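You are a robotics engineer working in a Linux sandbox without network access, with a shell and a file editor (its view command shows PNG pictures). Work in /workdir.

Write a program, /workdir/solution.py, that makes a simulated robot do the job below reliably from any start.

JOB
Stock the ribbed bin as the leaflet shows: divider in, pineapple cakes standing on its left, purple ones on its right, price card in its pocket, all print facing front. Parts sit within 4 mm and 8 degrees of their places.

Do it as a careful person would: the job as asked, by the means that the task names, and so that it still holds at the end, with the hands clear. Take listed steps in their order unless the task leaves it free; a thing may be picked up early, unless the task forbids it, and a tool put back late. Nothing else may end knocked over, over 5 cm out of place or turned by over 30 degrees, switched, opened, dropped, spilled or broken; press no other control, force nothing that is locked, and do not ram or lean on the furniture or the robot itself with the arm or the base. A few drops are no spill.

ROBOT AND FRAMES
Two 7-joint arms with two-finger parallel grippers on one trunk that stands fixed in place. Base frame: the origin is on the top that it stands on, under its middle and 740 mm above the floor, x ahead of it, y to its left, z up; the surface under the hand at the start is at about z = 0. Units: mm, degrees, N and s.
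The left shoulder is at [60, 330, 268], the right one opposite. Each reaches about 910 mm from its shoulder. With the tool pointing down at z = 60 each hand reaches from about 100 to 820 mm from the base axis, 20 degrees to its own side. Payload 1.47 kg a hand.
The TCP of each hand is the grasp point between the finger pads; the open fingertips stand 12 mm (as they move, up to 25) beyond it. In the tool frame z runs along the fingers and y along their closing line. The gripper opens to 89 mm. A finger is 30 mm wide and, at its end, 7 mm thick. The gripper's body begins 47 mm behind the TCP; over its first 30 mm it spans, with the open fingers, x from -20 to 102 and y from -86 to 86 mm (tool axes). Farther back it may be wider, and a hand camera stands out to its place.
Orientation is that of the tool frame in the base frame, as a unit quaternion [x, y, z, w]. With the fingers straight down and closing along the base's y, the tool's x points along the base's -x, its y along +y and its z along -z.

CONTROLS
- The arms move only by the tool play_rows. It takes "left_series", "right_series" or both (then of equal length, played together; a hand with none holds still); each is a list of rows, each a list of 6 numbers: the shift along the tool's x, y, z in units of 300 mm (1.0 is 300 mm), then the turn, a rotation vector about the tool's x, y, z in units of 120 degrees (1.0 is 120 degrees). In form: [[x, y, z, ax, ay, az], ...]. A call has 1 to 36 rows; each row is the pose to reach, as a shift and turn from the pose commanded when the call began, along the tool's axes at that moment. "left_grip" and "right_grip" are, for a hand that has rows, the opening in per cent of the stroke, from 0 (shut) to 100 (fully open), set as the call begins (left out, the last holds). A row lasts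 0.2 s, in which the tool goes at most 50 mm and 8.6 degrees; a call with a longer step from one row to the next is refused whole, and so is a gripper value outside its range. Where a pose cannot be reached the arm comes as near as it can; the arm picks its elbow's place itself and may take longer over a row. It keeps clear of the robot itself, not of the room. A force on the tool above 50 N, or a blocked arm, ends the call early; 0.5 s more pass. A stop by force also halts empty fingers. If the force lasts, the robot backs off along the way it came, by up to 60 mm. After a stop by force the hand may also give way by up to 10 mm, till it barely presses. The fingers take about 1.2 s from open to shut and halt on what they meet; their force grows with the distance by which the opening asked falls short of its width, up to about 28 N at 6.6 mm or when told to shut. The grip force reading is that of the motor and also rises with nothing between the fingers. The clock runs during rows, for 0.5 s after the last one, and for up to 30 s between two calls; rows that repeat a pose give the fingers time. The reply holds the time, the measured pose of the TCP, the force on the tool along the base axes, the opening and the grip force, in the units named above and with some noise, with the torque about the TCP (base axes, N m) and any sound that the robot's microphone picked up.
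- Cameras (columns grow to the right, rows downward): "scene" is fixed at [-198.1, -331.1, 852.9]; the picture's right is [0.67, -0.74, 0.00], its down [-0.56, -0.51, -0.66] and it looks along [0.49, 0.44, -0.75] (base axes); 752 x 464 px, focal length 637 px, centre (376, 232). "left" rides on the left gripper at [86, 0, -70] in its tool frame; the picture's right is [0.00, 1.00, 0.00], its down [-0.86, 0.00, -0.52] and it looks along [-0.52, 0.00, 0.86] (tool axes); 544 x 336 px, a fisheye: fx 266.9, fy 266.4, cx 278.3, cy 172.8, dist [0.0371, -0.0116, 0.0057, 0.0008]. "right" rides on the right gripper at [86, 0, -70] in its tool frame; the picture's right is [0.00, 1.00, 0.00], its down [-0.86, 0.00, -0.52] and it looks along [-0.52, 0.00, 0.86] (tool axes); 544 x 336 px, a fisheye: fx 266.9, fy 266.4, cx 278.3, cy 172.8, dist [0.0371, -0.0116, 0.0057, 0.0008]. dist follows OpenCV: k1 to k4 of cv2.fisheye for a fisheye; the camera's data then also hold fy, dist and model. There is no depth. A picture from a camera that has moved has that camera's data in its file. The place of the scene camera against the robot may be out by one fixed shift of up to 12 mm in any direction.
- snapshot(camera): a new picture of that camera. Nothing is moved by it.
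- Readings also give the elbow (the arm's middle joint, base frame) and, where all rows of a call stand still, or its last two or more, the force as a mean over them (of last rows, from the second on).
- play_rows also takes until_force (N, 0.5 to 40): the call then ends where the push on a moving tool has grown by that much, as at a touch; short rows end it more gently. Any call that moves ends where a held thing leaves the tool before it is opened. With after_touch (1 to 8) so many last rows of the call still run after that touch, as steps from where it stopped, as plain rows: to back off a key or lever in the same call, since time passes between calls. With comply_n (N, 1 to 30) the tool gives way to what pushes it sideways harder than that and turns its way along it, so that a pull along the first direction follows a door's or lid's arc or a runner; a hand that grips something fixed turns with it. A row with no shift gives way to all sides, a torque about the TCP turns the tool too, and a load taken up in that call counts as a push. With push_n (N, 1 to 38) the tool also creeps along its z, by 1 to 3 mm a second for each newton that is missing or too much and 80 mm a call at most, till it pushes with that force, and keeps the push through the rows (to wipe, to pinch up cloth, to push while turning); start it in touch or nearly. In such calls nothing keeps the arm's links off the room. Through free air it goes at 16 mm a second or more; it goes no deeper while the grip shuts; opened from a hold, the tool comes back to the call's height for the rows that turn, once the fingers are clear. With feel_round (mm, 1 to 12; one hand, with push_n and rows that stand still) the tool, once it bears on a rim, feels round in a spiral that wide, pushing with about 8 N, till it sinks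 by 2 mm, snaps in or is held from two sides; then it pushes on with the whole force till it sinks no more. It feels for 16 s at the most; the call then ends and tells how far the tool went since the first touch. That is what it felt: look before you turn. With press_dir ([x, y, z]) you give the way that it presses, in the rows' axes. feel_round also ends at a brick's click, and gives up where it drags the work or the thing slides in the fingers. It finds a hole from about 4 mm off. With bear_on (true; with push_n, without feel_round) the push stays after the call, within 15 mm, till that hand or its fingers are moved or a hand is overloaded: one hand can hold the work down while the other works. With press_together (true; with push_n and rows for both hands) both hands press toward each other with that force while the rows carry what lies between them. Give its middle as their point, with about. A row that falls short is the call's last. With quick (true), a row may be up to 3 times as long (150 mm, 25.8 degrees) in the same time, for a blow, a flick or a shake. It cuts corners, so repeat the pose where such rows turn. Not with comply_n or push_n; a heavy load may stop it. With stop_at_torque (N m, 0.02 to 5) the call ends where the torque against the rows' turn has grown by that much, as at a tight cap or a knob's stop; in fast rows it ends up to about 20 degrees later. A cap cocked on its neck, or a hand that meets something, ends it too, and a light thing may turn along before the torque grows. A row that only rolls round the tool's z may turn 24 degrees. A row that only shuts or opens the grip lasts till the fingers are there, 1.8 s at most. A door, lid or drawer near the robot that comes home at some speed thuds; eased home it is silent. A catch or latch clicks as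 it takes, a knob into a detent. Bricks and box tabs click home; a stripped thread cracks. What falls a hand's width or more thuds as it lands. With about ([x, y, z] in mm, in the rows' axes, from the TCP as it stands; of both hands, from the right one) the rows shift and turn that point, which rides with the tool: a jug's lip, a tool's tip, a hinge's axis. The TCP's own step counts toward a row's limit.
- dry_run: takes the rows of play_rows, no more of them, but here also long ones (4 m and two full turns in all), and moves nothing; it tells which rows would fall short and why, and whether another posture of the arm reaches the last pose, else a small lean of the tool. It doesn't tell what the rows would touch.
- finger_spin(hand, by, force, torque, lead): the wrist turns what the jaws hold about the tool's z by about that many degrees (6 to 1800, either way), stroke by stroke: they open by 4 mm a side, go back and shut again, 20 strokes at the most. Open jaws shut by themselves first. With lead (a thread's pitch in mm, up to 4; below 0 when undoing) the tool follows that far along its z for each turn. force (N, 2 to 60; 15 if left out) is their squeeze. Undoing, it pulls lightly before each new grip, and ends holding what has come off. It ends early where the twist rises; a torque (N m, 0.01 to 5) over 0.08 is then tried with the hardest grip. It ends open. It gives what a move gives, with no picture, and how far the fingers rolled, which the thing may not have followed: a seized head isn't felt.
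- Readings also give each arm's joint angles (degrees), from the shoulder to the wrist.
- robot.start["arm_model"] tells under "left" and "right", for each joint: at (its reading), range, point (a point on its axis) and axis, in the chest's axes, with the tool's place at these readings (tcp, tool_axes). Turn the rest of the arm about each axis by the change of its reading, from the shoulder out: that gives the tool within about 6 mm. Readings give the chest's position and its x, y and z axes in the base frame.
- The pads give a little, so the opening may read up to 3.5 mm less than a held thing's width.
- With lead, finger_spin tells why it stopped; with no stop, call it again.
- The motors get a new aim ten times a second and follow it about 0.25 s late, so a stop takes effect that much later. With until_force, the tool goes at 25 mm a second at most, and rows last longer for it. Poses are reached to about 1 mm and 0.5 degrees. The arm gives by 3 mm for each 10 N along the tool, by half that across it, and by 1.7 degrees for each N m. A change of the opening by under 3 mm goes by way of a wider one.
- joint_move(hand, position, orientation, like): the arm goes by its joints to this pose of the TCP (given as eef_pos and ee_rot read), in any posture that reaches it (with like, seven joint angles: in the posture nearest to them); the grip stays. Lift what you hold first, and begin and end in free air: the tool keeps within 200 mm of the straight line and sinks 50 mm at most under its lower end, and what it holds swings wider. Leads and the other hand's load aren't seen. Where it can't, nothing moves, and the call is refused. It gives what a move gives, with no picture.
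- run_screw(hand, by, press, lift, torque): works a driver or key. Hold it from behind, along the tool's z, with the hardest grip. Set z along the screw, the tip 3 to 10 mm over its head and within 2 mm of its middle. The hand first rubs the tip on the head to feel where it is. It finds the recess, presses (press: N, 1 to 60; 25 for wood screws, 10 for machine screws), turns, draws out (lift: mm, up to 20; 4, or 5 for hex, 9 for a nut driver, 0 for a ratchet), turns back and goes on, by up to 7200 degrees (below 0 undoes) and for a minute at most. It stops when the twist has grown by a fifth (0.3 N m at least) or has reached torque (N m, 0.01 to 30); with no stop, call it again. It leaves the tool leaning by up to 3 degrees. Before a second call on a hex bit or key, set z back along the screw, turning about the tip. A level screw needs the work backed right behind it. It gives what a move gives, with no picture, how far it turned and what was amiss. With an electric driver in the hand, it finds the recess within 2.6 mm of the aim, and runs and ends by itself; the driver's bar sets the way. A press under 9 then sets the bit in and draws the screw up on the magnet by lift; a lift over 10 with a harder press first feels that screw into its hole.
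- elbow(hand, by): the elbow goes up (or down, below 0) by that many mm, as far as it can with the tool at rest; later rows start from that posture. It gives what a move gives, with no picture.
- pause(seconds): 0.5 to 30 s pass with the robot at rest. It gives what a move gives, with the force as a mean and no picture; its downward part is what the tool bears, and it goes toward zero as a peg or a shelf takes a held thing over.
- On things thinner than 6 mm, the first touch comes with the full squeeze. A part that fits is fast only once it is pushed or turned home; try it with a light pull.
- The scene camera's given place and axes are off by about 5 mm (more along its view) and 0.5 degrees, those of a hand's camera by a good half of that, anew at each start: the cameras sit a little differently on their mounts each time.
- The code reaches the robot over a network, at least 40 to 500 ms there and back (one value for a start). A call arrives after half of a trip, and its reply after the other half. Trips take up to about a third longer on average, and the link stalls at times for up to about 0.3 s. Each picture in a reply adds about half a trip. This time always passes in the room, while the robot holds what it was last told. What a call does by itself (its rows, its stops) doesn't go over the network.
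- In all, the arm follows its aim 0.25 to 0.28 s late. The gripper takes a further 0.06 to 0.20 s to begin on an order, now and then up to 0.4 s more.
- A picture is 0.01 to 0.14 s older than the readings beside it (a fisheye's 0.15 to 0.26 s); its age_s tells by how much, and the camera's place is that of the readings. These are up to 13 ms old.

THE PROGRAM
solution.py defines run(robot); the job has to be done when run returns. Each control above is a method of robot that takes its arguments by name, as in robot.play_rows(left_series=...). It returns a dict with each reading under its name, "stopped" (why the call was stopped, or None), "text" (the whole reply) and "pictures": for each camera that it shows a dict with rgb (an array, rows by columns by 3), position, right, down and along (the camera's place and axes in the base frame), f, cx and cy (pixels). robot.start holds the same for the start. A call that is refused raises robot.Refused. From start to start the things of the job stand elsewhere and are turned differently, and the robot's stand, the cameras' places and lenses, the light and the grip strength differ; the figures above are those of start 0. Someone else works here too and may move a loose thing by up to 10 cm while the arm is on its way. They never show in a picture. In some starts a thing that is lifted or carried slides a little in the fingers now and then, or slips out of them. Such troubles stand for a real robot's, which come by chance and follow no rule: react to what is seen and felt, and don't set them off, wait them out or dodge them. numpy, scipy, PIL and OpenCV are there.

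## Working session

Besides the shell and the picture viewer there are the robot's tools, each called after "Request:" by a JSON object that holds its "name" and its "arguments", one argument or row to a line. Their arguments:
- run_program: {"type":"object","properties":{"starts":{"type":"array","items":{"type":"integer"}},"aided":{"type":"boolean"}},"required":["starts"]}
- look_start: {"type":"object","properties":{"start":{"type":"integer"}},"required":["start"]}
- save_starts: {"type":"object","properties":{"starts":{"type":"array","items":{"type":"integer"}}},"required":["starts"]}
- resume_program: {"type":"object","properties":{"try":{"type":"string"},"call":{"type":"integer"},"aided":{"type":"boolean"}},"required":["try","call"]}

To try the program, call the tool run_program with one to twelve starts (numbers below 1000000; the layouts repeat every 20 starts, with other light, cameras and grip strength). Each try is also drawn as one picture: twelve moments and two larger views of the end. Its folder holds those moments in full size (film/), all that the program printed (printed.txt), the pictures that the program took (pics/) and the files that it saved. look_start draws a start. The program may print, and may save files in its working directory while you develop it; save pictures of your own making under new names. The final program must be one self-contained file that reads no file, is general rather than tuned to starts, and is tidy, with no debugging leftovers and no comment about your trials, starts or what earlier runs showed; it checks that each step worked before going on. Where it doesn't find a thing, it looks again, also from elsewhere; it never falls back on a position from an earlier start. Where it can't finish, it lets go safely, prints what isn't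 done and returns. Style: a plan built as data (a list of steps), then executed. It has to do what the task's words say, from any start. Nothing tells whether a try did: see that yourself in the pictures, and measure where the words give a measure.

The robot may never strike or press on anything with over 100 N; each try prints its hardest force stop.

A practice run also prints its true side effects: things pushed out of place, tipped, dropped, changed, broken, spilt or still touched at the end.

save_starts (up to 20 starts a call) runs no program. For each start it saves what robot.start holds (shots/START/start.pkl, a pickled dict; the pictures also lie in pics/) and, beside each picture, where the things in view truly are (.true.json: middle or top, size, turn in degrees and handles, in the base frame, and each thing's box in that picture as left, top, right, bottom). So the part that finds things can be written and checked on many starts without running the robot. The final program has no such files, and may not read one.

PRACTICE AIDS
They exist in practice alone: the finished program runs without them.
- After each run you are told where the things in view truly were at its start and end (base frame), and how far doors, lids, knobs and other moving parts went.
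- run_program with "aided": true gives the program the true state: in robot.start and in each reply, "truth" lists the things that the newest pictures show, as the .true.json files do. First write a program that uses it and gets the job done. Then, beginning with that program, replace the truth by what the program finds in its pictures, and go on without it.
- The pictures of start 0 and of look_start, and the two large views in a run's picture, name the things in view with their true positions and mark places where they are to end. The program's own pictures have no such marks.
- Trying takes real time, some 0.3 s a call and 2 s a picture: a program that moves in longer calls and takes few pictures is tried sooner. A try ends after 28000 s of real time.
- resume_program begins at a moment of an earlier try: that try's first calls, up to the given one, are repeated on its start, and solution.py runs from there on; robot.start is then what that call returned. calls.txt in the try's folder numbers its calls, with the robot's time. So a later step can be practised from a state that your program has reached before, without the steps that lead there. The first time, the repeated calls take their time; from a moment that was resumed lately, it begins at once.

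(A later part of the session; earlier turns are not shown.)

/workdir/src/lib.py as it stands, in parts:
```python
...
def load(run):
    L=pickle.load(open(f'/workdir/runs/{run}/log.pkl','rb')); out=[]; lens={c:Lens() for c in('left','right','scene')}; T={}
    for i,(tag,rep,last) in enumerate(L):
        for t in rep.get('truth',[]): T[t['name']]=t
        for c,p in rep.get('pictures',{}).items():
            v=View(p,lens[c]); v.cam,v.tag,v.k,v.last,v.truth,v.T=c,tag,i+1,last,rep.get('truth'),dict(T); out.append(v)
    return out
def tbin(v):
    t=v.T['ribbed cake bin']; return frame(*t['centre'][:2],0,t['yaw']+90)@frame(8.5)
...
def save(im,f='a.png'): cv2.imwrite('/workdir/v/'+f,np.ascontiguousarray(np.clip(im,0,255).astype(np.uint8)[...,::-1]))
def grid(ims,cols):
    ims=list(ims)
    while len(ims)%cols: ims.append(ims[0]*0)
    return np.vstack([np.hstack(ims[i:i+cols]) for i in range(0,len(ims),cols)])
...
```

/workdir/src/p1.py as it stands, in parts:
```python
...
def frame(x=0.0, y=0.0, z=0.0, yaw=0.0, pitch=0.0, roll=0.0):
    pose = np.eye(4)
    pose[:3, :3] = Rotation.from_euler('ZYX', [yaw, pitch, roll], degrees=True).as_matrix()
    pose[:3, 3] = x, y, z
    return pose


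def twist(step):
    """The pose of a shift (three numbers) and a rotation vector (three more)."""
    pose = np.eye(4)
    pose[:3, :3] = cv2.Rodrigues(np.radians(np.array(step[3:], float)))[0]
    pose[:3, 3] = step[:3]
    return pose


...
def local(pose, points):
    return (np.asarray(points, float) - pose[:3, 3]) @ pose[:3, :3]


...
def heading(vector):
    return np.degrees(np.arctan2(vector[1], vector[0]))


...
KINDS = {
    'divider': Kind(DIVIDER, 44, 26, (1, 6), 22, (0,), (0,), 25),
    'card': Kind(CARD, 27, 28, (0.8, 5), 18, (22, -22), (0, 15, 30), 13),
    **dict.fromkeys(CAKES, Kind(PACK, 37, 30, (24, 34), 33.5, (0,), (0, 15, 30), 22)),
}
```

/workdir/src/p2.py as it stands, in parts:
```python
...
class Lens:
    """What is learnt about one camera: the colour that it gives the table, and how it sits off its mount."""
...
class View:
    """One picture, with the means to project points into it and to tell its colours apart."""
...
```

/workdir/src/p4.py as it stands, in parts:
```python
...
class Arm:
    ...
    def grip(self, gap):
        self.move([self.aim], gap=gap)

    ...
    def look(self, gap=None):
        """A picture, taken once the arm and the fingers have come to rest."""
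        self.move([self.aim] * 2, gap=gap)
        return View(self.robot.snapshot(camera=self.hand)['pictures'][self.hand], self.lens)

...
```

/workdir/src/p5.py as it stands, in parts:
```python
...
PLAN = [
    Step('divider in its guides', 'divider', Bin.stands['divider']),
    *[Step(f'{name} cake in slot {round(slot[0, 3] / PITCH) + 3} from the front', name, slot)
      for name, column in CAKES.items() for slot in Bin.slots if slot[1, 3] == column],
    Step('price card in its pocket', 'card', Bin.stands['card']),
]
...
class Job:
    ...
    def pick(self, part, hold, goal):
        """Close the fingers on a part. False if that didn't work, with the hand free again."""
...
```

Request:
{"name": "run_program", "arguments": {
  "starts": [301,314,318,305],
  "aided": true
}}

```text
start 301: the program ran to its end; ended at 445 s after 283 calls; force stops 0; side effects: none; picture: runs/017_start301/film.png
truly, at the start (base frame, mm): ribbed cake bin middle [356.0, 127.0, 53.0], turned -95.0 degrees; bin divider middle [382.0, 504.0, 52.0], turned -93.0 degrees; sleeved price card middle [385.0, -195.0, 37.0], turned -180.0 degrees; purple yam cake pack middle [289.0, 407.0, 45.0], turned -93.0 degrees; pineapple cake pack middle [333.0, 405.0, 45.0], turned -93.0 degrees; pineapple cake pack middle [377.0, 403.0, 45.0], turned 87.0 degrees; purple yam cake pack middle [421.0, 401.0, 45.0], turned -93.0 degrees; pineapple cake pack middle [465.0, 399.0, 45.0], turned -93.0 degrees; purple yam cake pack middle [297.0, -95.0, 45.0], turned 90.0 degrees; pineapple cake pack middle [341.0, -95.0, 45.0], turned -90.0 degrees; purple yam cake pack middle [385.0, -95.0, 45.0], turned -90.0 degrees; pineapple cake pack middle [429.0, -95.0, 45.0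], turned -90.0 degrees; purple yam cake pack middle [473.0, -95.0, 45.0], turned -90.0 degrees; brown cake tray middle [379.0, 438.0, 23.0], turned -93.0 degrees; cake display leaflet middle [626.0, 140.0, 133.0], turned -90.0 degrees; blue cake tray middle [385.0, -130.0, 23.0], turned -90.0 degrees
truly, at the end (base frame, mm): ribbed cake bin middle [356.0, 126.0, 53.0], turned -95.0 degrees; bin divider middle [361.0, 126.0, 48.0], turned -95.0 degrees; sleeved price card middle [226.0, 136.0, 65.0], turned -95.0 degrees; purple yam cake pack middle [274.0, 78.0, 41.0], turned -94.0 degrees; pineapple cake pack middle [282.0, 186.0, 41.0], turned -94.0 degrees; pineapple cake pack middle [327.0, 183.0, 41.0], turned -95.0 degrees; purple yam cake pack middle [318.0, 76.0, 41.0], turned -95.0 degrees; pineapple cake pack middle [369.0, 179.0, 41.0], turned -95.0 degrees; purple yam cake pack middle [449.0, 63.0, 41.0], turned -94.0 degrees; pineapple cake pack middle [458.0, 173.0, 41.0], turned -95.0 degrees; purple yam cake pack middle [362.0, 74.0, 41.0], turned -95.0 degrees; pineapple cake pack middle [414.0, 177.0, 41.0], turned -94.0 degrees; purple yam cake pack middle [406.0, 69.0, 41.0], turned -95.0 degrees; brown cake tray middle [379.0, 438.0, 23.0], turned -93.0 degrees; blue cake tray middle [385.0, -130.0, 23.0], turned -90.0 degrees

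    pick purple [288.9, 407.2, 45.0, -2.5] left 90 0 -> True gap 30.3 t=385
Done: purple cake in slot 1 from the front
    pick card [385.1, -195.1, 37.0, -89.9] right -90 0 -> True gap 1.5 t=418
    stock bin [364.7, 124.8, 0.0, -4.4]: pu(88,-55.5|1.6) pi(88,54.0|1.4) pu(0,-51.5|2.2) pi(44,56.5|2.3) pu(44,-54.0|1.6) pi(0,54.0|3.0) pu(-44,-54.0|1.8) pi(-44,54.0|2.6) pi(-88,54.0|2.1) pu(-88,-54.0|2.2) di(-4,-0.0|0.0)
Stopped: no card is to be found. Not done: price card in its pocket
calls 284
==============================================================================================================================================================================================================================================================================================================================================================================================================================================================================================================================================================================================================================================================================================================================================================================================================================================================================================================================================================================================================================================================================================================================================================================================================================================================================================================================================================================================================================================================================================================================================================================================================================================================================================================================================================================================================================================================================================================================================================================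==================================================================================================

start 314: the program ran to its end; ended at 485 s after 318 calls; force stops 0; side effects: none; picture: runs/017_start314/film.png
truly, at the start (base frame, mm): ribbed cake bin middle [258.0, 164.0, 53.0], turned -95.0 degrees; bin divider middle [285.0, 476.0, 52.0], turned -90.0 degrees; sleeved price card middle [285.0, -195.0, 37.0], turned -180.0 degrees; purple yam cake pack middle [197.0, 375.0, 45.0], turned -90.0 degrees; pineapple cake pack middle [241.0, 375.0, 45.0], turned -90.0 degrees; pineapple cake pack middle [285.0, 375.0, 45.0], turned 90.0 degrees; purple yam cake pack middle [329.0, 375.0, 45.0], turned -90.0 degrees; pineapple cake pack middle [373.0, 375.0, 45.0], turned -90.0 degrees; purple yam cake pack middle [197.0, -95.0, 45.0], turned 90.0 degrees; pineapple cake pack middle [241.0, -95.0, 45.0], turned -90.0 degrees; purple yam cake pack middle [285.0, -95.0, 45.0], turned -90.0 degrees; pineapple cake pack middle [329.0, -95.0, 45.0], turned -90.0 degrees; purple yam cake pack middle [373.0, -95.0, 45.0], turned -90.0 degrees; cake display leaflet middle [530.0, 118.0, 133.0], turned -89.0 degrees; blue cake tray middle [285.0, -130.0, 23.0], turned -90.0 degrees
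truly, at the end (base frame, mm): ribbed cake bin middle [259.0, 164.0, 53.0], turned -95.0 degrees; bin divider middle [265.0, 164.0, 48.0], turned -95.0 degrees; sleeved price card middle [129.0, 174.0, 65.0], turned -95.0 degrees; purple yam cake pack middle [221.0, 112.0, 41.0], turned -95.0 degrees; pineapple cake pack middle [274.0, 218.0, 41.0], turned -95.0 degrees; pineapple cake pack middle [230.0, 222.0, 41.0], turned -95.0 degrees; purple yam cake pack middle [175.0, 114.0, 41.0], turned -95.0 degrees; pineapple cake pack middle [185.0, 224.0, 41.0], turned -94.0 degrees; purple yam cake pack middle [264.0, 111.0, 41.0], turned -95.0 degrees; pineapple cake pack middle [361.0, 210.0, 41.0], turned -95.0 degrees; purple yam cake pack middle [308.0, 105.0, 41.0], turned -95.0 degrees; pineapple cake pack middle [317.0, 212.0, 41.0], turned -95.0 degrees; purple yam cake pack middle [352.0, 103.0, 41.0], turned -95.0 degrees; brown cake tray middle [285.0, 410.0, 23.0], turned -90.0 degrees; blue cake tray middle [285.0, -129.0, 23.0], turned -90.0 degrees
.8, 45.0, 0.1] left 90 0 -> True gap 30.0 t=430
    measure purple True [-88.0, -56.5, 41.0, 0.0]
Done: purple cake in slot 1 from the front
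    pick card [285.4, -194.8, 37.0, -89.9] left 90 0 -> True gap 1.3 t=458
    stock bin [267.8, 163.5, 0.0, -4.6]: pu(0,-54.0|2.3) pi(88,54.0|1.3) pu(44,-55.5|1.8) pi(44,54.0|1.6) pu(88,-54.0|1.8) ca(-139,-1.1|0.0) pi(-88,54.0|2.1) pi(-44,54.0|2.0) pi(0,54.0|2.3) di(-3,-0.0|0.0) pu(-44,-54.0|3.9) pu(-88,-56.5|1.8)
Done: price card in its pocket
calls 319
================================================================================================================================================================================================================================================================================================================================================================================================================================================================================================================================================================================================================================================================================================================================================================================================================================================================================================================================================================================================================================================================================================================================================================================================================================================================================================================================================================================================================================================================================================================================================================================================================================================================================================================================================================================================================================================================================================================================================================================================================================================================================

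start 318: the program ran to its end; ended at 247 s after 150 calls; force stops 0; side effects: none; picture: runs/017_start318/film.png
truly, at the start (base frame, mm): ribbed cake bin middle [338.0, 152.0, 53.0], turned 108.0 degrees; bin divider middle [382.0, 487.0, 52.0], turned -92.0 degrees; sleeved price card middle [385.0, -195.0, 37.0], turned -180.0 degrees; purple yam cake pack middle [291.0, 389.0, 45.0], turned -92.0 degrees; pineapple cake pack middle [335.0, 387.0, 45.0], turned -92.0 degrees; pineapple cake pack middle [379.0, 386.0, 45.0], turned 88.0 degrees; purple yam cake pack middle [423.0, 384.0, 45.0], turned -92.0 degrees; pineapple cake pack middle [467.0, 383.0, 45.0], turned -92.0 degrees; purple yam cake pack middle [297.0, -95.0, 45.0], turned 90.0 degrees; pineapple cake pack middle [341.0, -95.0, 45.0], turned -90.0 degrees; purple yam cake pack middle [385.0, -95.0, 45.0], turned -90.0 degrees; pineapple cake pack middle [429.0, -95.0, 45.0], turned -90.0 degrees; purple yam cake pack middle [473.0, -95.0, 45.0], turned -90.0 degrees; brown cake tray middle [380.0, 421.0, 23.0], turned -92.0 degrees; blue cake tray middle [385.0, -130.0, 23.0], turned -90.0 degrees; cake display leaflet middle [626.0, 140.0, 133.0], turned -90.0 degrees
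truly, at the end (base frame, mm): ribbed cake bin middle [338.0, 151.0, 53.0], turned 108.0 degrees; bin divider middle [333.0, 150.0, 48.0], turned -73.0 degrees; sleeved price card middle [385.0, -195.0, 37.0], turned -180.0 degrees; purple yam cake pack middle [291.0, 389.0, 45.0], turned -92.0 degrees; pineapple cake pack middle [335.0, 387.0, 45.0], turned -92.0 degrees; pineapple cake pack middle [379.0, 386.0, 45.0], turned 88.0 degrees; purple yam cake pack middle [423.0, 384.0, 45.0], turned -92.0 degrees; pineapple cake pack middle [467.0, 383.0, 45.0], turned -92.0 degrees; purple yam cake pack middle [297.0, -95.0, 45.0], turned 90.0 degrees; pineapple cake pack middle [341.0, -95.0, 45.0], turned -90.0 degrees; purple yam cake pack middle [385.0, -95.0, 45.0], turned -90.0 degrees; pineapple cake pack middle [429.0, -95.0, 45.0], turned -90.0 degrees; purple yam cake pack middle [473.0, -95.0, 45.0], turned -90.0 degrees; brown cake tray middle [380.0, 421.0, 23.0], turned -92.0 degrees; blue cake tray middle [385.0, -130.0, 23.0], turned -90.0 degrees
alse gap 88.9 t=242
Stopped: the pineapple does not go in. Not done: pineapple cake in slot 5 from the front; pineapple cake in slot 4 from the front; pineapple cake in slot 3 from the front; pineapple cake in slot 2 from the front; pineapple cake in slot 1 from the front; purple cake in slot 5 from the front; purple cake in slot 4 from the front; purple cake in slot 3 from the front; purple cake in slot 2 from the front; purple cake in slot 1 from the front; price card in its pocket
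calls 151
================================================================================================================================================================================================================================================================================================================================================================================================================================================================================================================================================================================================================================================================================================================================================================================================================================================================================================================================================================================================================================================================================================================================================================================================================================================================================================================================================================================================================================================================================================================================================================================================================================================================================================================================================================================================================================================================================================================================================================================================================================================================================

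start 305: the program ran to its end; ended at 567 s after 324 calls; force stops 0; side effects: none; picture: runs/017_start305/film.png
truly, at the start (base frame, mm): ribbed cake bin middle [284.0, 152.0, 53.0], turned -101.0 degrees; bin divider middle [335.0, 476.0, 52.0], turned -90.0 degrees; sleeved price card middle [335.0, -195.0, 37.0], turned -180.0 degrees; purple yam cake pack middle [247.0, 375.0, 45.0], turned -90.0 degrees; pineapple cake pack middle [291.0, 375.0, 45.0], turned -90.0 degrees; pineapple cake pack middle [335.0, 375.0, 45.0], turned 90.0 degrees; purple yam cake pack middle [379.0, 375.0, 45.0], turned -90.0 degrees; pineapple cake pack middle [423.0, 375.0, 45.0], turned -90.0 degrees; purple yam cake pack middle [247.0, -95.0, 45.0], turned 90.0 degrees; pineapple cake pack middle [291.0, -95.0, 45.0], turned -90.0 degrees; purple yam cake pack middle [335.0, -95.0, 45.0], turned -90.0 degrees; pineapple cake pack middle [379.0, -95.0, 45.0], turned -90.0 degrees; purple yam cake pack middle [423.0, -95.0, 45.0], turned -90.0 degrees; cake display leaflet middle [582.0, 154.0, 133.0], turned -91.0 degrees; brown cake tray middle [335.0, 410.0, 23.0], turned -90.0 degrees; blue cake tray middle [335.0, -130.0, 23.0], turned -90.0 degrees
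truly, at the end (base frame, mm): ribbed cake bin middle [283.0, 152.0, 53.0], turned -101.0 degrees; bin divider middle [287.0, 151.0, 48.0], turned -101.0 degrees; sleeved price card middle [335.0, -196.0, 37.0], turned -180.0 degrees; purple yam cake pack middle [239.0, 105.0, 41.0], turned -101.0 degrees; pineapple cake pack middle [303.0, 202.0, 41.0], turned -101.0 degrees; pineapple cake pack middle [260.0, 213.0, 41.0], turned -101.0 degrees; purple yam cake pack middle [194.0, 114.0, 41.0], turned -101.0 degrees; pineapple cake pack middle [215.0, 220.0, 41.0], turned -101.0 degrees; purple yam cake pack middle [282.0, 94.0, 41.0], turned -101.0 degrees; pineapple cake pack middle [389.0, 186.0, 41.0], turned -101.0 degrees; purple yam cake pack middle [325.0, 87.0, 41.0], turned -101.0 degrees; pineapple cake pack middle [346.0, 196.0, 41.0], turned -101.0 degrees; purple yam cake pack middle [368.0, 81.0, 41.0], turned -101.0 degrees; brown cake tray middle [335.0, 410.0, 23.0], turned -90.0 degrees; blue cake tray middle [335.0, -129.0, 23.0], turned -90.0 degrees
0 -> True gap 29.9 t=460
Done: purple cake in slot 1 from the front
    pick card [335.3, -193.9, 37.0, -89.8] right -90 15 -> True gap 1.7 t=494
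   #293 place.travel REFUSED it found no way there; nothing moved
   #294 place.travel.move t=503 at [154.1, 154.1, 188.3] STOP  ['right hand out of reach, approached as far as the arm can: row 21 (row 21: the arm would meet the other arm; short by 4.']
Stopped: the card can be neither placed nor put back. Not done: price card in its pocket
calls 325
================================================================================================================================================================================================================================================================================================================================================================================================================================================================================================================================================================================================================================================================================================================================================================================================================================================================================================================================================================================================================================================================================================================================================================================================================================================================================================================================================================================================================================================================================================================================================================================================================================================================================================================================================================================================================================================================================================================================================================================================================================================================================
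```

```bash
cd /workdir/runs; for s in 318 305 314; do echo "== $s"; grep -v '^Done\|^====' 017_start$s/printed.txt | cut -c1-235 | awk 'NR<=200' | grep -v 'True gap [23][0-9]' | head -32; done
```

```text
== 318
    cal 3 0.82 [329.3, 149.3, 0.0, -162.5] [-2.9, 0.8, -0.8, 0.1, 0.3, -0.1]
    stock blue tray [384.6, -130.3, 0.0, -0.2]: pu'(-88,35.0|0.8) pi(-44,35.0|1.0) pu(0,35.0|1.3) pi(44,35.0|1.1) pu(88,35.0|0.8) ca(-0,-65.0|0.0)
    cal 3 0.73 [330.6, 150.1, 0.0, -163.1] [-1.0, 2.1, 2.8, 0.2, -0.5, 0.7]
    stock brown tray [381.0, 419.9, 0.0, 177.0]: pi'(-88,35.0|1.0) pu'(-44,35.0|1.1) pi(0,35.0|2.0) pi'(44,35.0|0.9) pu'(88,35.0|1.0) di(0,-66.0|0.0)
    pick divider [383.1, 487.0, 52.0, 86.9] left 90 0 -> True gap 3.4 t=73
    stock bin [330.5, 148.2, 0.0, -163.5]: di(-2,-0.0|0.0)
    LOST SIGHT of blue tray
    measure pineapple False [44.0, 35.0, 45.0, 0.0]
    stock blue tray [384.6, -130.3, 0.0, -0.3]: pu'(-88,35.0|1.7) pi(-44,35.0|2.1) pu(0,35.0|2.5) pi(44,35.0|2.2) pu(88,35.0|1.7) ca(0,-65.0|0.0)
    pick pineapple [428.8, -95.5, 45.0, -0.3] right 90 0 -> False gap 87.8 t=118
    LOST SIGHT of blue tray
    measure pineapple False [44.0, 35.0, 45.0, 0.0]
    stock blue tray [384.8, -130.2, 0.0, -0.3]: pu'(-88,35.0|2.5) pi(-44,35.0|3.1) pu(0,35.0|3.7) pi(44,35.0|3.3) pu(88,35.0|2.6) ca(-0,-65.0|0.0)
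    pick pineapple [429.0, -95.5, 45.0, -0.3] right 90 0 -> False gap 88.2 t=136
    LOST SIGHT of blue tray
    measure pineapple False [44.0, 35.0, 45.0, 0.0]
    stock blue tray [384.6, -130.2, 0.0, -0.3]: pu'(-88,35.0|3.4) pi(-44,35.0|4.2) pu(0,35.0|5.0) pi(44,35.0|4.3) pu(88,35.0|3.5) ca(-0,-65.0|0.0)
    pick pineapple [428.8, -95.5, 45.0, -0.3] right 90 0 -> False gap 88.8 t=154
    LOST SIGHT of blue tray
    measure pineapple False [44.0, 35.0, 45.0, 0.0]
    stock blue tray [384.9, -130.4, 0.0, -0.4]: pu'(-88,35.0|4.2) pi(-44,35.0|5.3) pu(0,35.0|6.2) pi(44,35.0|5.4) pu(88,35.0|4.3) ca(-0,-65.0|0.0)
    pick pineapple [429.2, -95.7, 45.0, -0.4] right 90 0 -> False gap 87.3 t=172
    LOST SIGHT of blue tray
    measure pineapple False [44.0, 35.0, 45.0, 0.0]
    stock blue tray [384.6, -130.2, 0.0, -0.3]: pu'(-88,35.0|5.1) pi(-44,35.0|6.5) pu(0,35.0|7.4) pi(44,35.0|6.4) pu(88,35.0|5.2) ca(-0,-65.0|0.0)
    pick pineapple [428.7, -95.4, 45.0, -0.3] right 90 0 -> False gap 88.1 t=189
    LOST SIGHT of blue tray
    measure pineapple False [44.0, 35.0, 45.0, 0.0]
    stock blue tray [384.4, -130.4, 0.0, -0.3]: pu'(-88,35.0|5.9) pi(-44,35.0|7.7) pu(0,35.0|8.5) pi(44,35.0|7.5) pu(88,35.0|6.1) ca(0,-65.0|0.0)
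    pick pineapple [428.6, -95.6, 45.0, -0.3] right 90 0 -> False gap 88.3 t=207
    LOST SIGHT of blue tray
    measure pineapple False [44.0, 35.0, 45.0, 0.0]
== 305
    cal 3 0.86 [292.2, 151.3, 0.0, -10.8] [-0.5, 0.2, 0.6, -0.1, 0.2, -0.4]
    stock blue tray [334.8, -130.2, 0.0, 0.3]: pu'(-88,35.0|1.0) pi(-44,35.0|0.9) pu(0,35.0|1.1) pi(44,35.0|1.2) pu(88,35.0|0.9) ca(0,-65.0|0.0)
    cal 3 0.80 [292.0, 150.9, 0.0, -11.2] [2.3, -0.3, -0.8, 0.2, -0.2, 0.1]
    stock brown tray [335.2, 410.7, 0.0, 179.8]: pi'(-88,35.0|1.2) pu'(-44,35.0|0.9) pi(0,35.0|1.7) pi'(44,35.0|0.8) pu'(88,35.0|0.8) di(0,-66.0|0.0)
    pick divider [335.1, 476.2, 52.0, 89.8] left 90 0 -> True gap 3.4 t=82
    stock bin [291.4, 150.6, 0.0, -11.2]: di(-5,0.0|0.0)
    measure pineapple True [44.0, 55.8, 41.0, 0.0]
    LOST SIGHT of brown tray
    measure pineapple False [0.0, 35.0, 45.0, 0.0]
    stock brown tray [335.1, 410.4, 0.0, 179.9]: pi'(-88,35.0|2.5) pu'(-44,35.0|1.8) pi(0,35.0|3.3) pi'(44,35.0|1.7) pu'(88,35.0|1.4)
    pick pineapple [335.0, 375.4, 45.0, 179.9] left 90 0 -> False gap 87.9 t=195
   #138 g.pick.can_reach left hand would fall short: row 1 (row 1: the arm would meet the robot's body; short by 67.0 mm and 53.0 degrees; another posture of the arm reaches the last pose)
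    measure pineapple True [-44.0, 55.5, 41.0, 0.0]
    measure purple True [0.0, -51.0, 41.0, 0.0]
    measure purple True [0.0, -51.0, 41.0, 0.0]
    measure purple True [0.0, -56.5, 41.0, 0.0]
    pick card [335.3, -193.9, 37.0, -89.8] right -90 15 -> True gap 1.7 t=494
   #293 place.travel REFUSED it found no way there; nothing moved
   #294 place.travel.move t=503 at [154.1, 154.1, 188.3] STOP  ['right hand out of reach, approached as far as the arm can: row 21 (row 21: the arm would meet the other arm; short by 4.']
Stopped: the card can be neither placed nor put back. Not done: price card in its pocket
calls 325
== 314
    cal 3 0.79 [267.2, 163.5, 0.0, -4.3] [-3.3, 0.0, 0.2, 0.2, 0.1, -0.5]
    stock blue tray [284.6, -131.3, 0.0, 0.4]: pu'(-88,35.0|0.8) pi(-44,35.0|0.9) pu(0,35.0|0.8) pi(44,35.0|1.0) pu(88,35.0|0.8) ca(1,-65.0|0.0)
    cal 3 0.79 [266.4, 163.8, 0.0, -4.6] [0.1, 1.5, -0.7, -0.2, 0.1, -0.1]
    stock brown tray [285.0, 410.9, 0.0, -179.9]: pi'(-88,35.0|1.1) pu'(-44,35.0|1.0) pi(0,35.0|1.0) pi'(44,35.0|1.1) pu'(88,35.0|1.3) di(0,-66.0|0.0)
    pick divider [284.9, 476.2, 52.0, 90.0] left 90 0 -> True gap 2.9 t=69
    stock bin [267.1, 163.8, 0.0, -4.6]: di(-3,-0.0|0.0)
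    measure pineapple True [44.0, 36.5, 45.0, 0.0]
   #128 g.pick.can_reach left hand would fall short: row 1 (row 1: the arm would meet the robot's body; short by 85.0 mm and 74.0 degrees; another posture of the arm reaches the last pose)
    measure purple True [44.0, -55.5, 41.0, 0.0]
   #222 g.pick.can_reach left hand would fall short: row 1 (row 1: joint 2, 4 at its end (1 is at the shoulder); short by 120.0 mm and 1.0 degrees; another posture of the arm reaches the last pose)
   #226 place.rise.move t=350 at [196.6, 376.8, 175.1] STOP stopped in row 7 (left hand): the held thing left the tool; the comman []
The purple slipped out of the fingers.
    stock brown tray [284.7, 410.8, 0.0, -179.9]: pu'(-44,35.0|1.9) pu'(88,35.0|2.7)
    measure purple True [88.0, 31.2, 45.0, -180.0]
   #238 g.pick.can_reach left hand would fall short: row 1 (row 1: joint 2, 4 at its end (1 is at the shoulder); short by 120.0 mm and 1.0 degrees; another posture of the arm reaches the last pose)
    LOST SIGHT of bin
   #246 place.locate.look_from.travel REFUSED it found no way there; nothing moved
   #268 place.rise.move t=413 at [328.0, 375.8, 162.6] STOP stopped in row 7 (left hand): the held thing left the tool; the comman []
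The purple slipped out of the fingers.
    stock brown tray [284.8, 410.6, 0.0, -179.9]: pu'(-44,35.0|0.7)
    measure purple True [-88.0, -56.5, 41.0, 0.0]
    pick card [285.4, -194.8, 37.0, -89.9] left 90 0 -> True gap 1.3 t=458
    stock bin [267.8, 163.5, 0.0, -4.6]: pu(0,-54.0|2.3) pi(88,54.0|1.3) pu(44,-55.5|1.8) pi(44,54.0|1.6) pu(88,-54.0|1.8) ca(-139,-1.1|0.0) pi(-88,54.0|2.1) pi(-44,54.0|2.0) pi(0,54.0|2.3) di(-3,-0.0|0.0) pu(-44,-54.0|3.9) pu(-88,-56.
calls 319
```

```bash
cd /workdir/src; cat > lib2.py <<'E'
import pickle,glob,time,sys,re,ast
for f in sorted(glob.glob('/workdir/src/p[1-9].py')): exec(open(f).read())
exec('def '+'def '.join(open('/workdir/src/lib.py').read().split('\ndef ',2)[2].replace('\ndef ','\n\0').split('\0')).split('RUNS=')[0])
def log(run): return pickle.load(open(glob.glob(f'/workdir/runs/{run}*/log.pkl')[0],'rb'))
def views(run):
    L=log(run); txt=open(glob.glob(f'/workdir/runs/{run}*/printed.txt')[0]).read(); lens={c:Lens() for c in('left','right','scene')}; out=[]; T={}; last=None
    cals=[]
    for l in txt.split('\n'):
        if l.strip().startswith('cal '): cals.append(ast.literal_eval(l[l.rindex('['):]))
        elif l.strip().startswith('stock') and cals:
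            c='right' if not lens['right'].known else 'left'
            if not lens[c].known: lens[c].mount,lens[c].known=cals[-1],True
            cals=[]
    for k,(name,tag,kw,r) in enumerate(L):
        if 'left_eef_pos' in r: last=r
        for t in r.get('truth',[]): T[t['name']]=t
        if name=='snapshot':
            c=kw['camera']; v=View(r['pictures'][c],lens[c]); v.cam,v.tag,v.k,v.last,v.truth,v.T=c,tag,k,last,r.get('truth'),dict(T); out.append(v)
    return out
def sheet(V,cols=3,sc=1):
    ims=[]
    for v in V:
        im=cv2.resize(v.picture['rgb'],(int(544*sc),int(336*sc))); cv2.putText(im,'%d %s'%(v.k,v.tag),(3,12),0,.45,(255,0,0)); ims.append(im)
    save(grid(ims,cols))
E
cat > ev.py <<'E'
exec(open('/workdir/src/lib2.py').read())
for d in sorted(glob.glob(f'/workdir/runs/{sys.argv[1]}*')):
    V=views(d.split('/')[-1]); v=[v for v in V if v.truth and any('ribbed' in t['name'] for t in v.truth)][-1]; B=tbin(v); out=[]
    for st in PLAN:
        c=[t for t in v.truth if st.name in t['name']]
        if not c: out.append('none'); continue
        o=min((local(B@st.seat,t['centre']) for t in c),key=np.linalg.norm); out.append('%.0f,%.0f'%tuple(o[:2])+('!' if np.linalg.norm(o)>3 else ''))
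    print(d.split('/')[-1],' '.join(out))
E
python ev.py 017
```

```text
017_start301 0,-0 1,2 1,2 -0,-0 2,0 1,-1 2,-1 2,2 2,3! 2,1 2,-1 0,-1
017_start305 -0,0 1,-0 1,1 2,-1 1,1 -0,-0 0,1 1,-2 2,-3! 1,-1 -1,-0 247,-329!
017_start314 1,-1 1,1 1,-1 2,1 2,1 1,-1 1,1 1,-1 1,2 2,-1 0,-3! 0,-1
017_start318 -1,-1 -23,181! 21,181! 65,181! 25,208! 69,208! -125,-187! -81,-187! -37,-187! -117,-141! -73,-141! 193,344!
```

```bash
cd /workdir/src; cat > ev2.py <<'E'
exec(open('/workdir/src/lib2.py').read())
for d in sorted(glob.glob(f'/workdir/runs/{sys.argv[1]}*')):
    L=log(d.split('/')[-1]); print(d[-12:]); snaps=[k for k,l in enumerate(L) if l[0]=='snapshot']
    def near(k,p):
        c=[t for t in L[k][3]['truth'] if any(n in t['name'] for n in KINDS)]; return min(c,key=lambda t:np.linalg.norm(np.array(t['centre'])-p))
    for k,(name,tag,kw,r) in enumerate(L):
        h='left' if 'left_series' in kw else 'right'
        if tag.endswith('pick.grip.move') and kw.get(h+'_grip')==0:
            p=np.array(r[h+'_eef_pos']); R=Rotation.from_quat(r[h+'_ee_rot']).as_matrix(); Y=frame(yaw=heading(R[:,1])-90)[:3,:3]; t=near(max(s for s in snaps if s<k),p-[0,0,30])
            line='%3d %-6s %-5s pick(cam,side,z) %s'%(k,t['name'][:6],h,np.round((t['centre']-p)@Y*[-1,1,1],1))
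        if tag.endswith('place.grip.move'):
            p=np.array(L[k-1][3][h+'_eef_pos']); R=Rotation.from_quat(r[h+'_ee_rot']).as_matrix(); Y=frame(yaw=heading(R[:,1])-90)[:3,:3]; s=min(s for s in snaps if s>k); t=near(s,p-[0,0,30])
            b=[x for x in L[s][3]['truth'] if 'ribbed' in x['name']]
            if not b: continue
            B=frame(*b[0]['centre'][:2],0,b[0]['yaw']+90)@frame(8.5); g=min((B@st.seat for st in PLAN),key=lambda G:np.linalg.norm(G[:3,3]-t['centre']))[:3,3]
            print(line,'| goal-tcp',np.round((g-p)@Y*[-1,1,1],1),'pack-tcp',np.round((t['centre']-p)@Y*[-1,1,1],1),'off',np.round((t['centre']-g)@Y*[-1,1,1],1)[:2],'cam',round(heading(R[:,0])))
E
python ev2.py 017_start30; cat > t3.py <<'E'
exec(open('/workdir/src/lib2.py').read())
V=[v for v in views('017_start318') if 'pick' in v.tag][1:2]+[v for v in views('017_start305') if 'pick' in v.tag and 105<v.k<135][:2]+views('017_start301')[-2:]+[v for v in views('017_start314') if 240<v.k<246]
sheet(V)
E
python t3.py
```

```text
017_start301
 51 bin di left  pick(cam,side,z) [ -0.3  -0.1 -26.5] | goal-tcp [ -1.6  -0.1 -26.5] pack-tcp [ -1.1  -0.5 -26.5] off [ 0.5 -0.4] cam -5
 75 pineap right pick(cam,side,z) [  1.1  -0.4 -29.7] | goal-tcp [  0.3  -0.3 -44.6] pack-tcp [  0.8  -1.2 -44.6] off [ 0.5 -0.9] cam 85
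 93 pineap right pick(cam,side,z) [  0.8   0.4 -30.7] | goal-tcp [ -0.7   1.8 -29.5] pack-tcp [  1.    0.6 -29.5] off [ 1.7 -1.1] cam 86
113 pineap left  pick(cam,side,z) [  0.6  -0.3 -30.2] | goal-tcp [  0.7  -0.9 -29.9] pack-tcp [  0.7  -0.8 -29.9] off [0.1 0.2] cam -95
134 pineap left  pick(cam,side,z) [  0.1   0.8 -30.6] | goal-tcp [  0.1  -0.9 -30.5] pack-tcp [  0.1   0.5 -30.5] off [-0.   1.3] cam -95
152 pineap left  pick(cam,side,z) [  0.5   0.7 -29.9] | goal-tcp [  0.3   0.1 -30. ] pack-tcp [  1.    0.5 -30. ] off [0.8 0.4] cam -95
172 purple right pick(cam,side,z) [ -1.4   0.8 -30.7] | goal-tcp [ -0.4   0.7 -44.8] pack-tcp [ -1.2   0.3 -44.8] off [-0.8 -0.4] cam 85
190 purple right pick(cam,side,z) [  1.1   2.  -29.8] | goal-tcp [ -0.5   1.3 -29.6] pack-tcp [  0.9   0.6 -29.6] off [ 1.3 -0.7] cam 85
208 purple right pick(cam,side,z) [  1.4  -1.8 -30.6] | goal-tcp [ -0.7  -0.1 -30.5] pack-tcp [  1.8  -0.  -30.5] off [2.5 0. ] cam 85
228 purple left  pick(cam,side,z) [ -0.9   1.2 -30.4] | goal-tcp [  0.5  -1.  -30.5] pack-tcp [ -0.1   0.  -30.5] off [-0.6  1. ] cam -95
246 purple left  pick(cam,side,z) [  0.1   0.7 -31.1] | goal-tcp [ -0.1  -0.9 -30.8] pack-tcp [ -0.   -1.8 -30.8] off [ 0.1 -0.9] cam -94
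266 sleeve right pick(cam,side,z) [ 20.8  -0.4 -29. ] | goal-tcp [ 22.4  -0.8 -29. ] pack-tcp [ 21.   -0.4 -29. ] off [-1.4  0.4] cam 85
017_start305
 51 bin di left  pick(cam,side,z) [ -2.2   0.7 -25.6] | goal-tcp [ -1.4   0.  -25.7] pack-tcp [ -1.8   0.2 -25.7] off [-0.4  0.2] cam -11
 75 pineap right pick(cam,side,z) [ -1.   -0.4 -30.6] | goal-tcp [ -1.5  -0.2 -45.7] pack-tcp [ -1.1  -0.3 -45.7] off [ 0.4 -0.1] cam 79
 93 pineap right pick(cam,side,z) [  0.5  -0.6 -29.9] | goal-tcp [ -1.1  -0.  -29.9] pack-tcp [  0.3   1.9 -29.9] off [1.4 1.9] cam 79
123 pineap left  pick(cam,side,z) [  1.4  -0.  -30.2] | goal-tcp [  0.3  -0.3 -30.4] pack-tcp [  1.7   0.1 -30.4] off [1.5 0.4] cam -101
141 pineap left  pick(cam,side,z) [ -1.1   0.2 -30.4] | goal-tcp [  0.7  -0.9 -30.3] pack-tcp [ -1.4  -0.  -30.3] off [-2.1  0.9] cam -101
159 pineap left  pick(cam,side,z) [ -0.2  -0.5 -29.6] | goal-tcp [ -0.3  -0.5 -29.3] pack-tcp [  0.1   0.7 -29.3] off [0.4 1.2] cam -101
179 purple right pick(cam,side,z) [ -0.    1.2 -31. ] | goal-tcp [ -0.3   0.2 -44.4] pack-tcp [  0.   -0.3 -44.4] off [ 0.3 -0.5] cam 79
197 purple right pick(cam,side,z) [ -1.3  -0.1 -29.8] | goal-tcp [  0.3  -0.2 -29.6] pack-tcp [ -1.5   0.9 -29.6] off [-1.8  1.1] cam 79
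215 purple right pick(cam,side,z) [  0.9   0.8 -29.9] | goal-tcp [ -1.6   0.7 -32.4] pack-tcp [  0.9   0.1 -32.4] off [ 2.6 -0.5] cam 79
235 purple left  pick(cam,side,z) [  2.2  -0.6 -29.8] | goal-tcp [ -0.5  -0.  -29.7] pack-tcp [  1.7  -1.4 -29.7] off [ 2.1 -1.4] cam -101
253 purple left  pick(cam,side,z) [  0.    1.2 -30.4] | goal-tcp [ -0.   -0.3 -30.2] pack-tcp [  0.1   1.6 -30.2] off [0.1 1.9] cam -101
271 purple left  pick(cam,side,z) [  0.7   1.4 -29.4] | goal-tcp [  0.1   0.  -34.8] pack-tcp [  0.4   0.6 -34.8] off [0.3 0.6] cam -101
```

View /workdir/v/a.png

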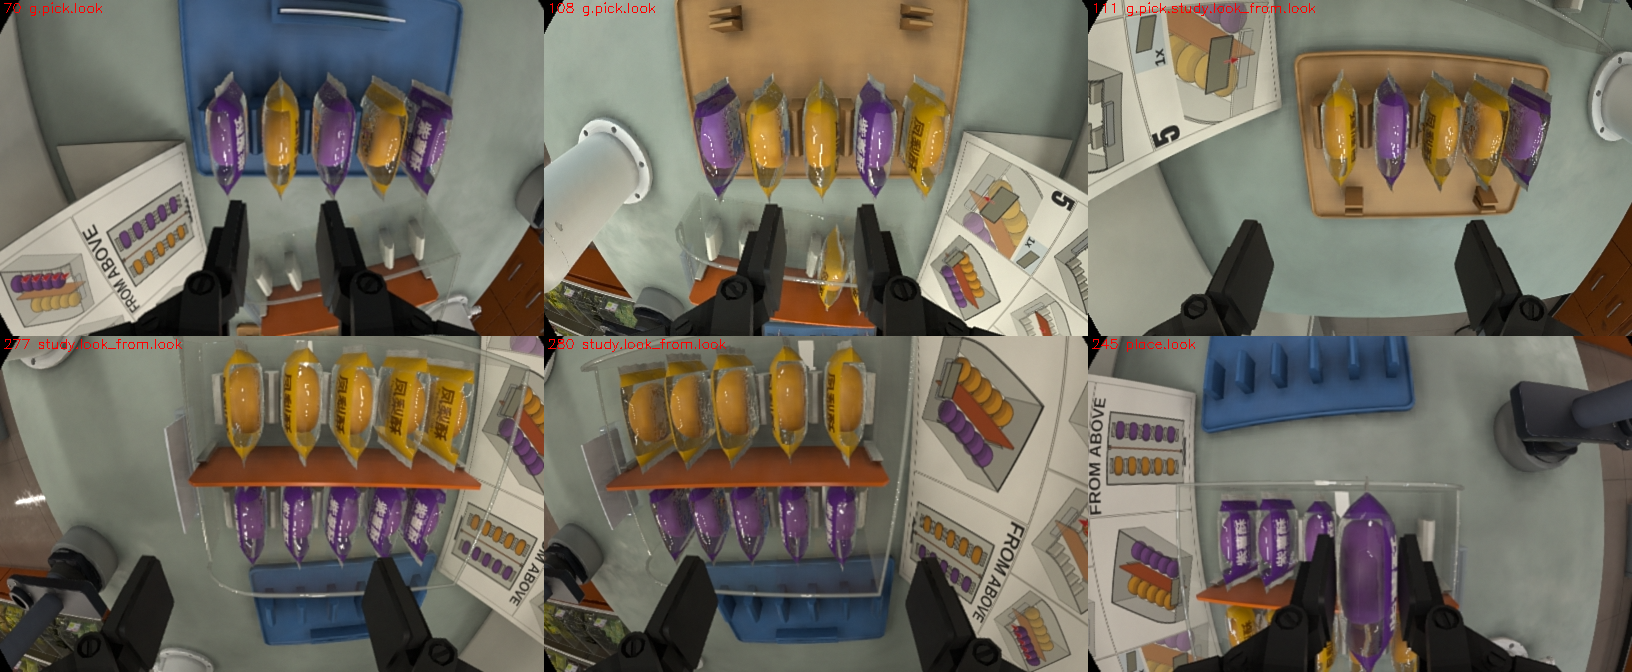

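```bash
cd /workdir/src; cat > ev3.py <<'E'
exec(open('/workdir/src/lib2.py').read())
E1=[]
for run in ('017_start301','017_start305','017_start314'):
    L=log(run); cmd={}; seq=[]
    for k,(name,tag,kw,r) in enumerate(L):
        if 'refused' in r or name not in('joint_move','play_rows'): continue
        h=kw.get('hand') or ('left' if 'left_series' in kw else 'right'); M=frame(*r[h+'_eef_pos']); M[:3,:3]=Rotation.from_quat(r[h+'_ee_rot']).as_matrix()
        if name=='joint_move': C=frame(*kw['position']); C[:3,:3]=Rotation.from_quat(kw['orientation']).as_matrix(); cmd[h]=C
        elif h in cmd: cmd[h]=cmd[h]@twist(np.array(kw[h+'_series'][-1])*[300,300,300,120,120,120])
        else: continue
        e=M[:3,3]-cmd[h][:3,3]; rot=Rotation.from_matrix(M[:3,:3]@cmd[h][:3,:3].T).as_rotvec(degrees=True)
        if r['stopped']: cmd[h]=M.copy() if 'changed' not in r['stopped'] else np.block([[cmd[h][:3,:3],M[:3,3:]],[np.array([[0,0,0,1.]])]])
        if run.endswith('301') and 200<k<232: print(k,tag[-22:],np.round(e,1),np.round(rot,1),'T' if r['stopped'] else '')
        seq.append((tag,e))
    for i,(tag,e) in enumerate(seq):
        if tag.endswith('pick.grip.move') or tag.endswith('place.grip.move'):
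            if seq[i-3][0].endswith('look.move'): E1.append([*seq[i-4][1][:2],*seq[i-3][1][:2],*seq[i-2][1][:2],*seq[i-1][1][:2]])
E1=np.array(E1); X=np.r_[E1[:,0::2],E1[:,1::2]]; print('travel, look, approach, down: std',X.std(0).round(2)); print(np.corrcoef(X.T).round(2))
E
python ev3.py
```

```text
201 g.pick.travel [-0.1  0.2  0.3] [0.1 0.1 0.1] 
202 g.pick.look.move [-0.1  0.2  0.3] [0.1 0.2 0.1] 
206 g.pick.move [-0.6  0.5  0.4] [0.1 0.1 0.1] 
207 g.pick.move [ 0.8 -0.   0.9] [0.1 0.2 0.1] 
208 g.pick.grip.move [ 0.8 -0.1  0.8] [0.1 0.2 0.1] 
209 place.rise.move [ 0.4 -0.   0. ] [0.1 0.2 0.1] 
210 place.travel [ 0.2 -1.7  0.1] [ 0.  -0.   0.1] 
211 place.look.move [-0.  -0.3 -0.2] [ 0.  -0.   0.1] 
213 place.move [-0.1 -0.2  0.1] [ 0.  -0.   0.1] 
214 place.move [0.6 0.8 3.6] [ 0.  -0.   0.1] 
215 place.grip.move [0.4 0.8 3.5] [ 0.  -0.   0.1] 
216 place.rise.move [-0.2 -0.1 -0.3] [0.1 0.1 0.1] 
217 look.move [-0.3 -0.1 -0.7] [ 0.  -0.   0.1] 
219 use.rise.move [-0.1 -0.   0.5] [ 0.  -0.   0.1] 
220 use.travel [1.1 0.  0.3] [ 0.1 -0.1  0.2] 
221 g.pick.travel [-0.  -0.6 -0.2] [-0.2  0.  -0.2] 
222 g.pick.look.move [ 0.1 -0.3  0.2] [-0.2  0.  -0.1] 
226 g.pick.move [ 0.1  0.1 -1. ] [-0.2  0.  -0.1] 
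227 g.pick.move [-0.2 -0.3 -0.1] [-0.2  0.  -0.1] 
228 g.pick.grip.move [ 0.2 -1.1 -0.1] [-0.2  0.  -0.1] 
229 place.rise.move [ 0.4 -0.7 -0.3] [-0.2  0.  -0.1] 
230 place.travel [-0.9 -0.3 -0.2] [-0.2  0.  -0.1] 
231 place.look.move [-0.4  0.1 -0.2] [-0.2  0.  -0.1] 
travel, look, approach, down: std [0.48 0.31 0.5  0.51]
[[1.   0.45 0.05 0.11]
 [0.45 1.   0.22 0.19]
 [0.05 0.22 1.   0.06]
 [0.11 0.19 0.06 1.  ]]
```

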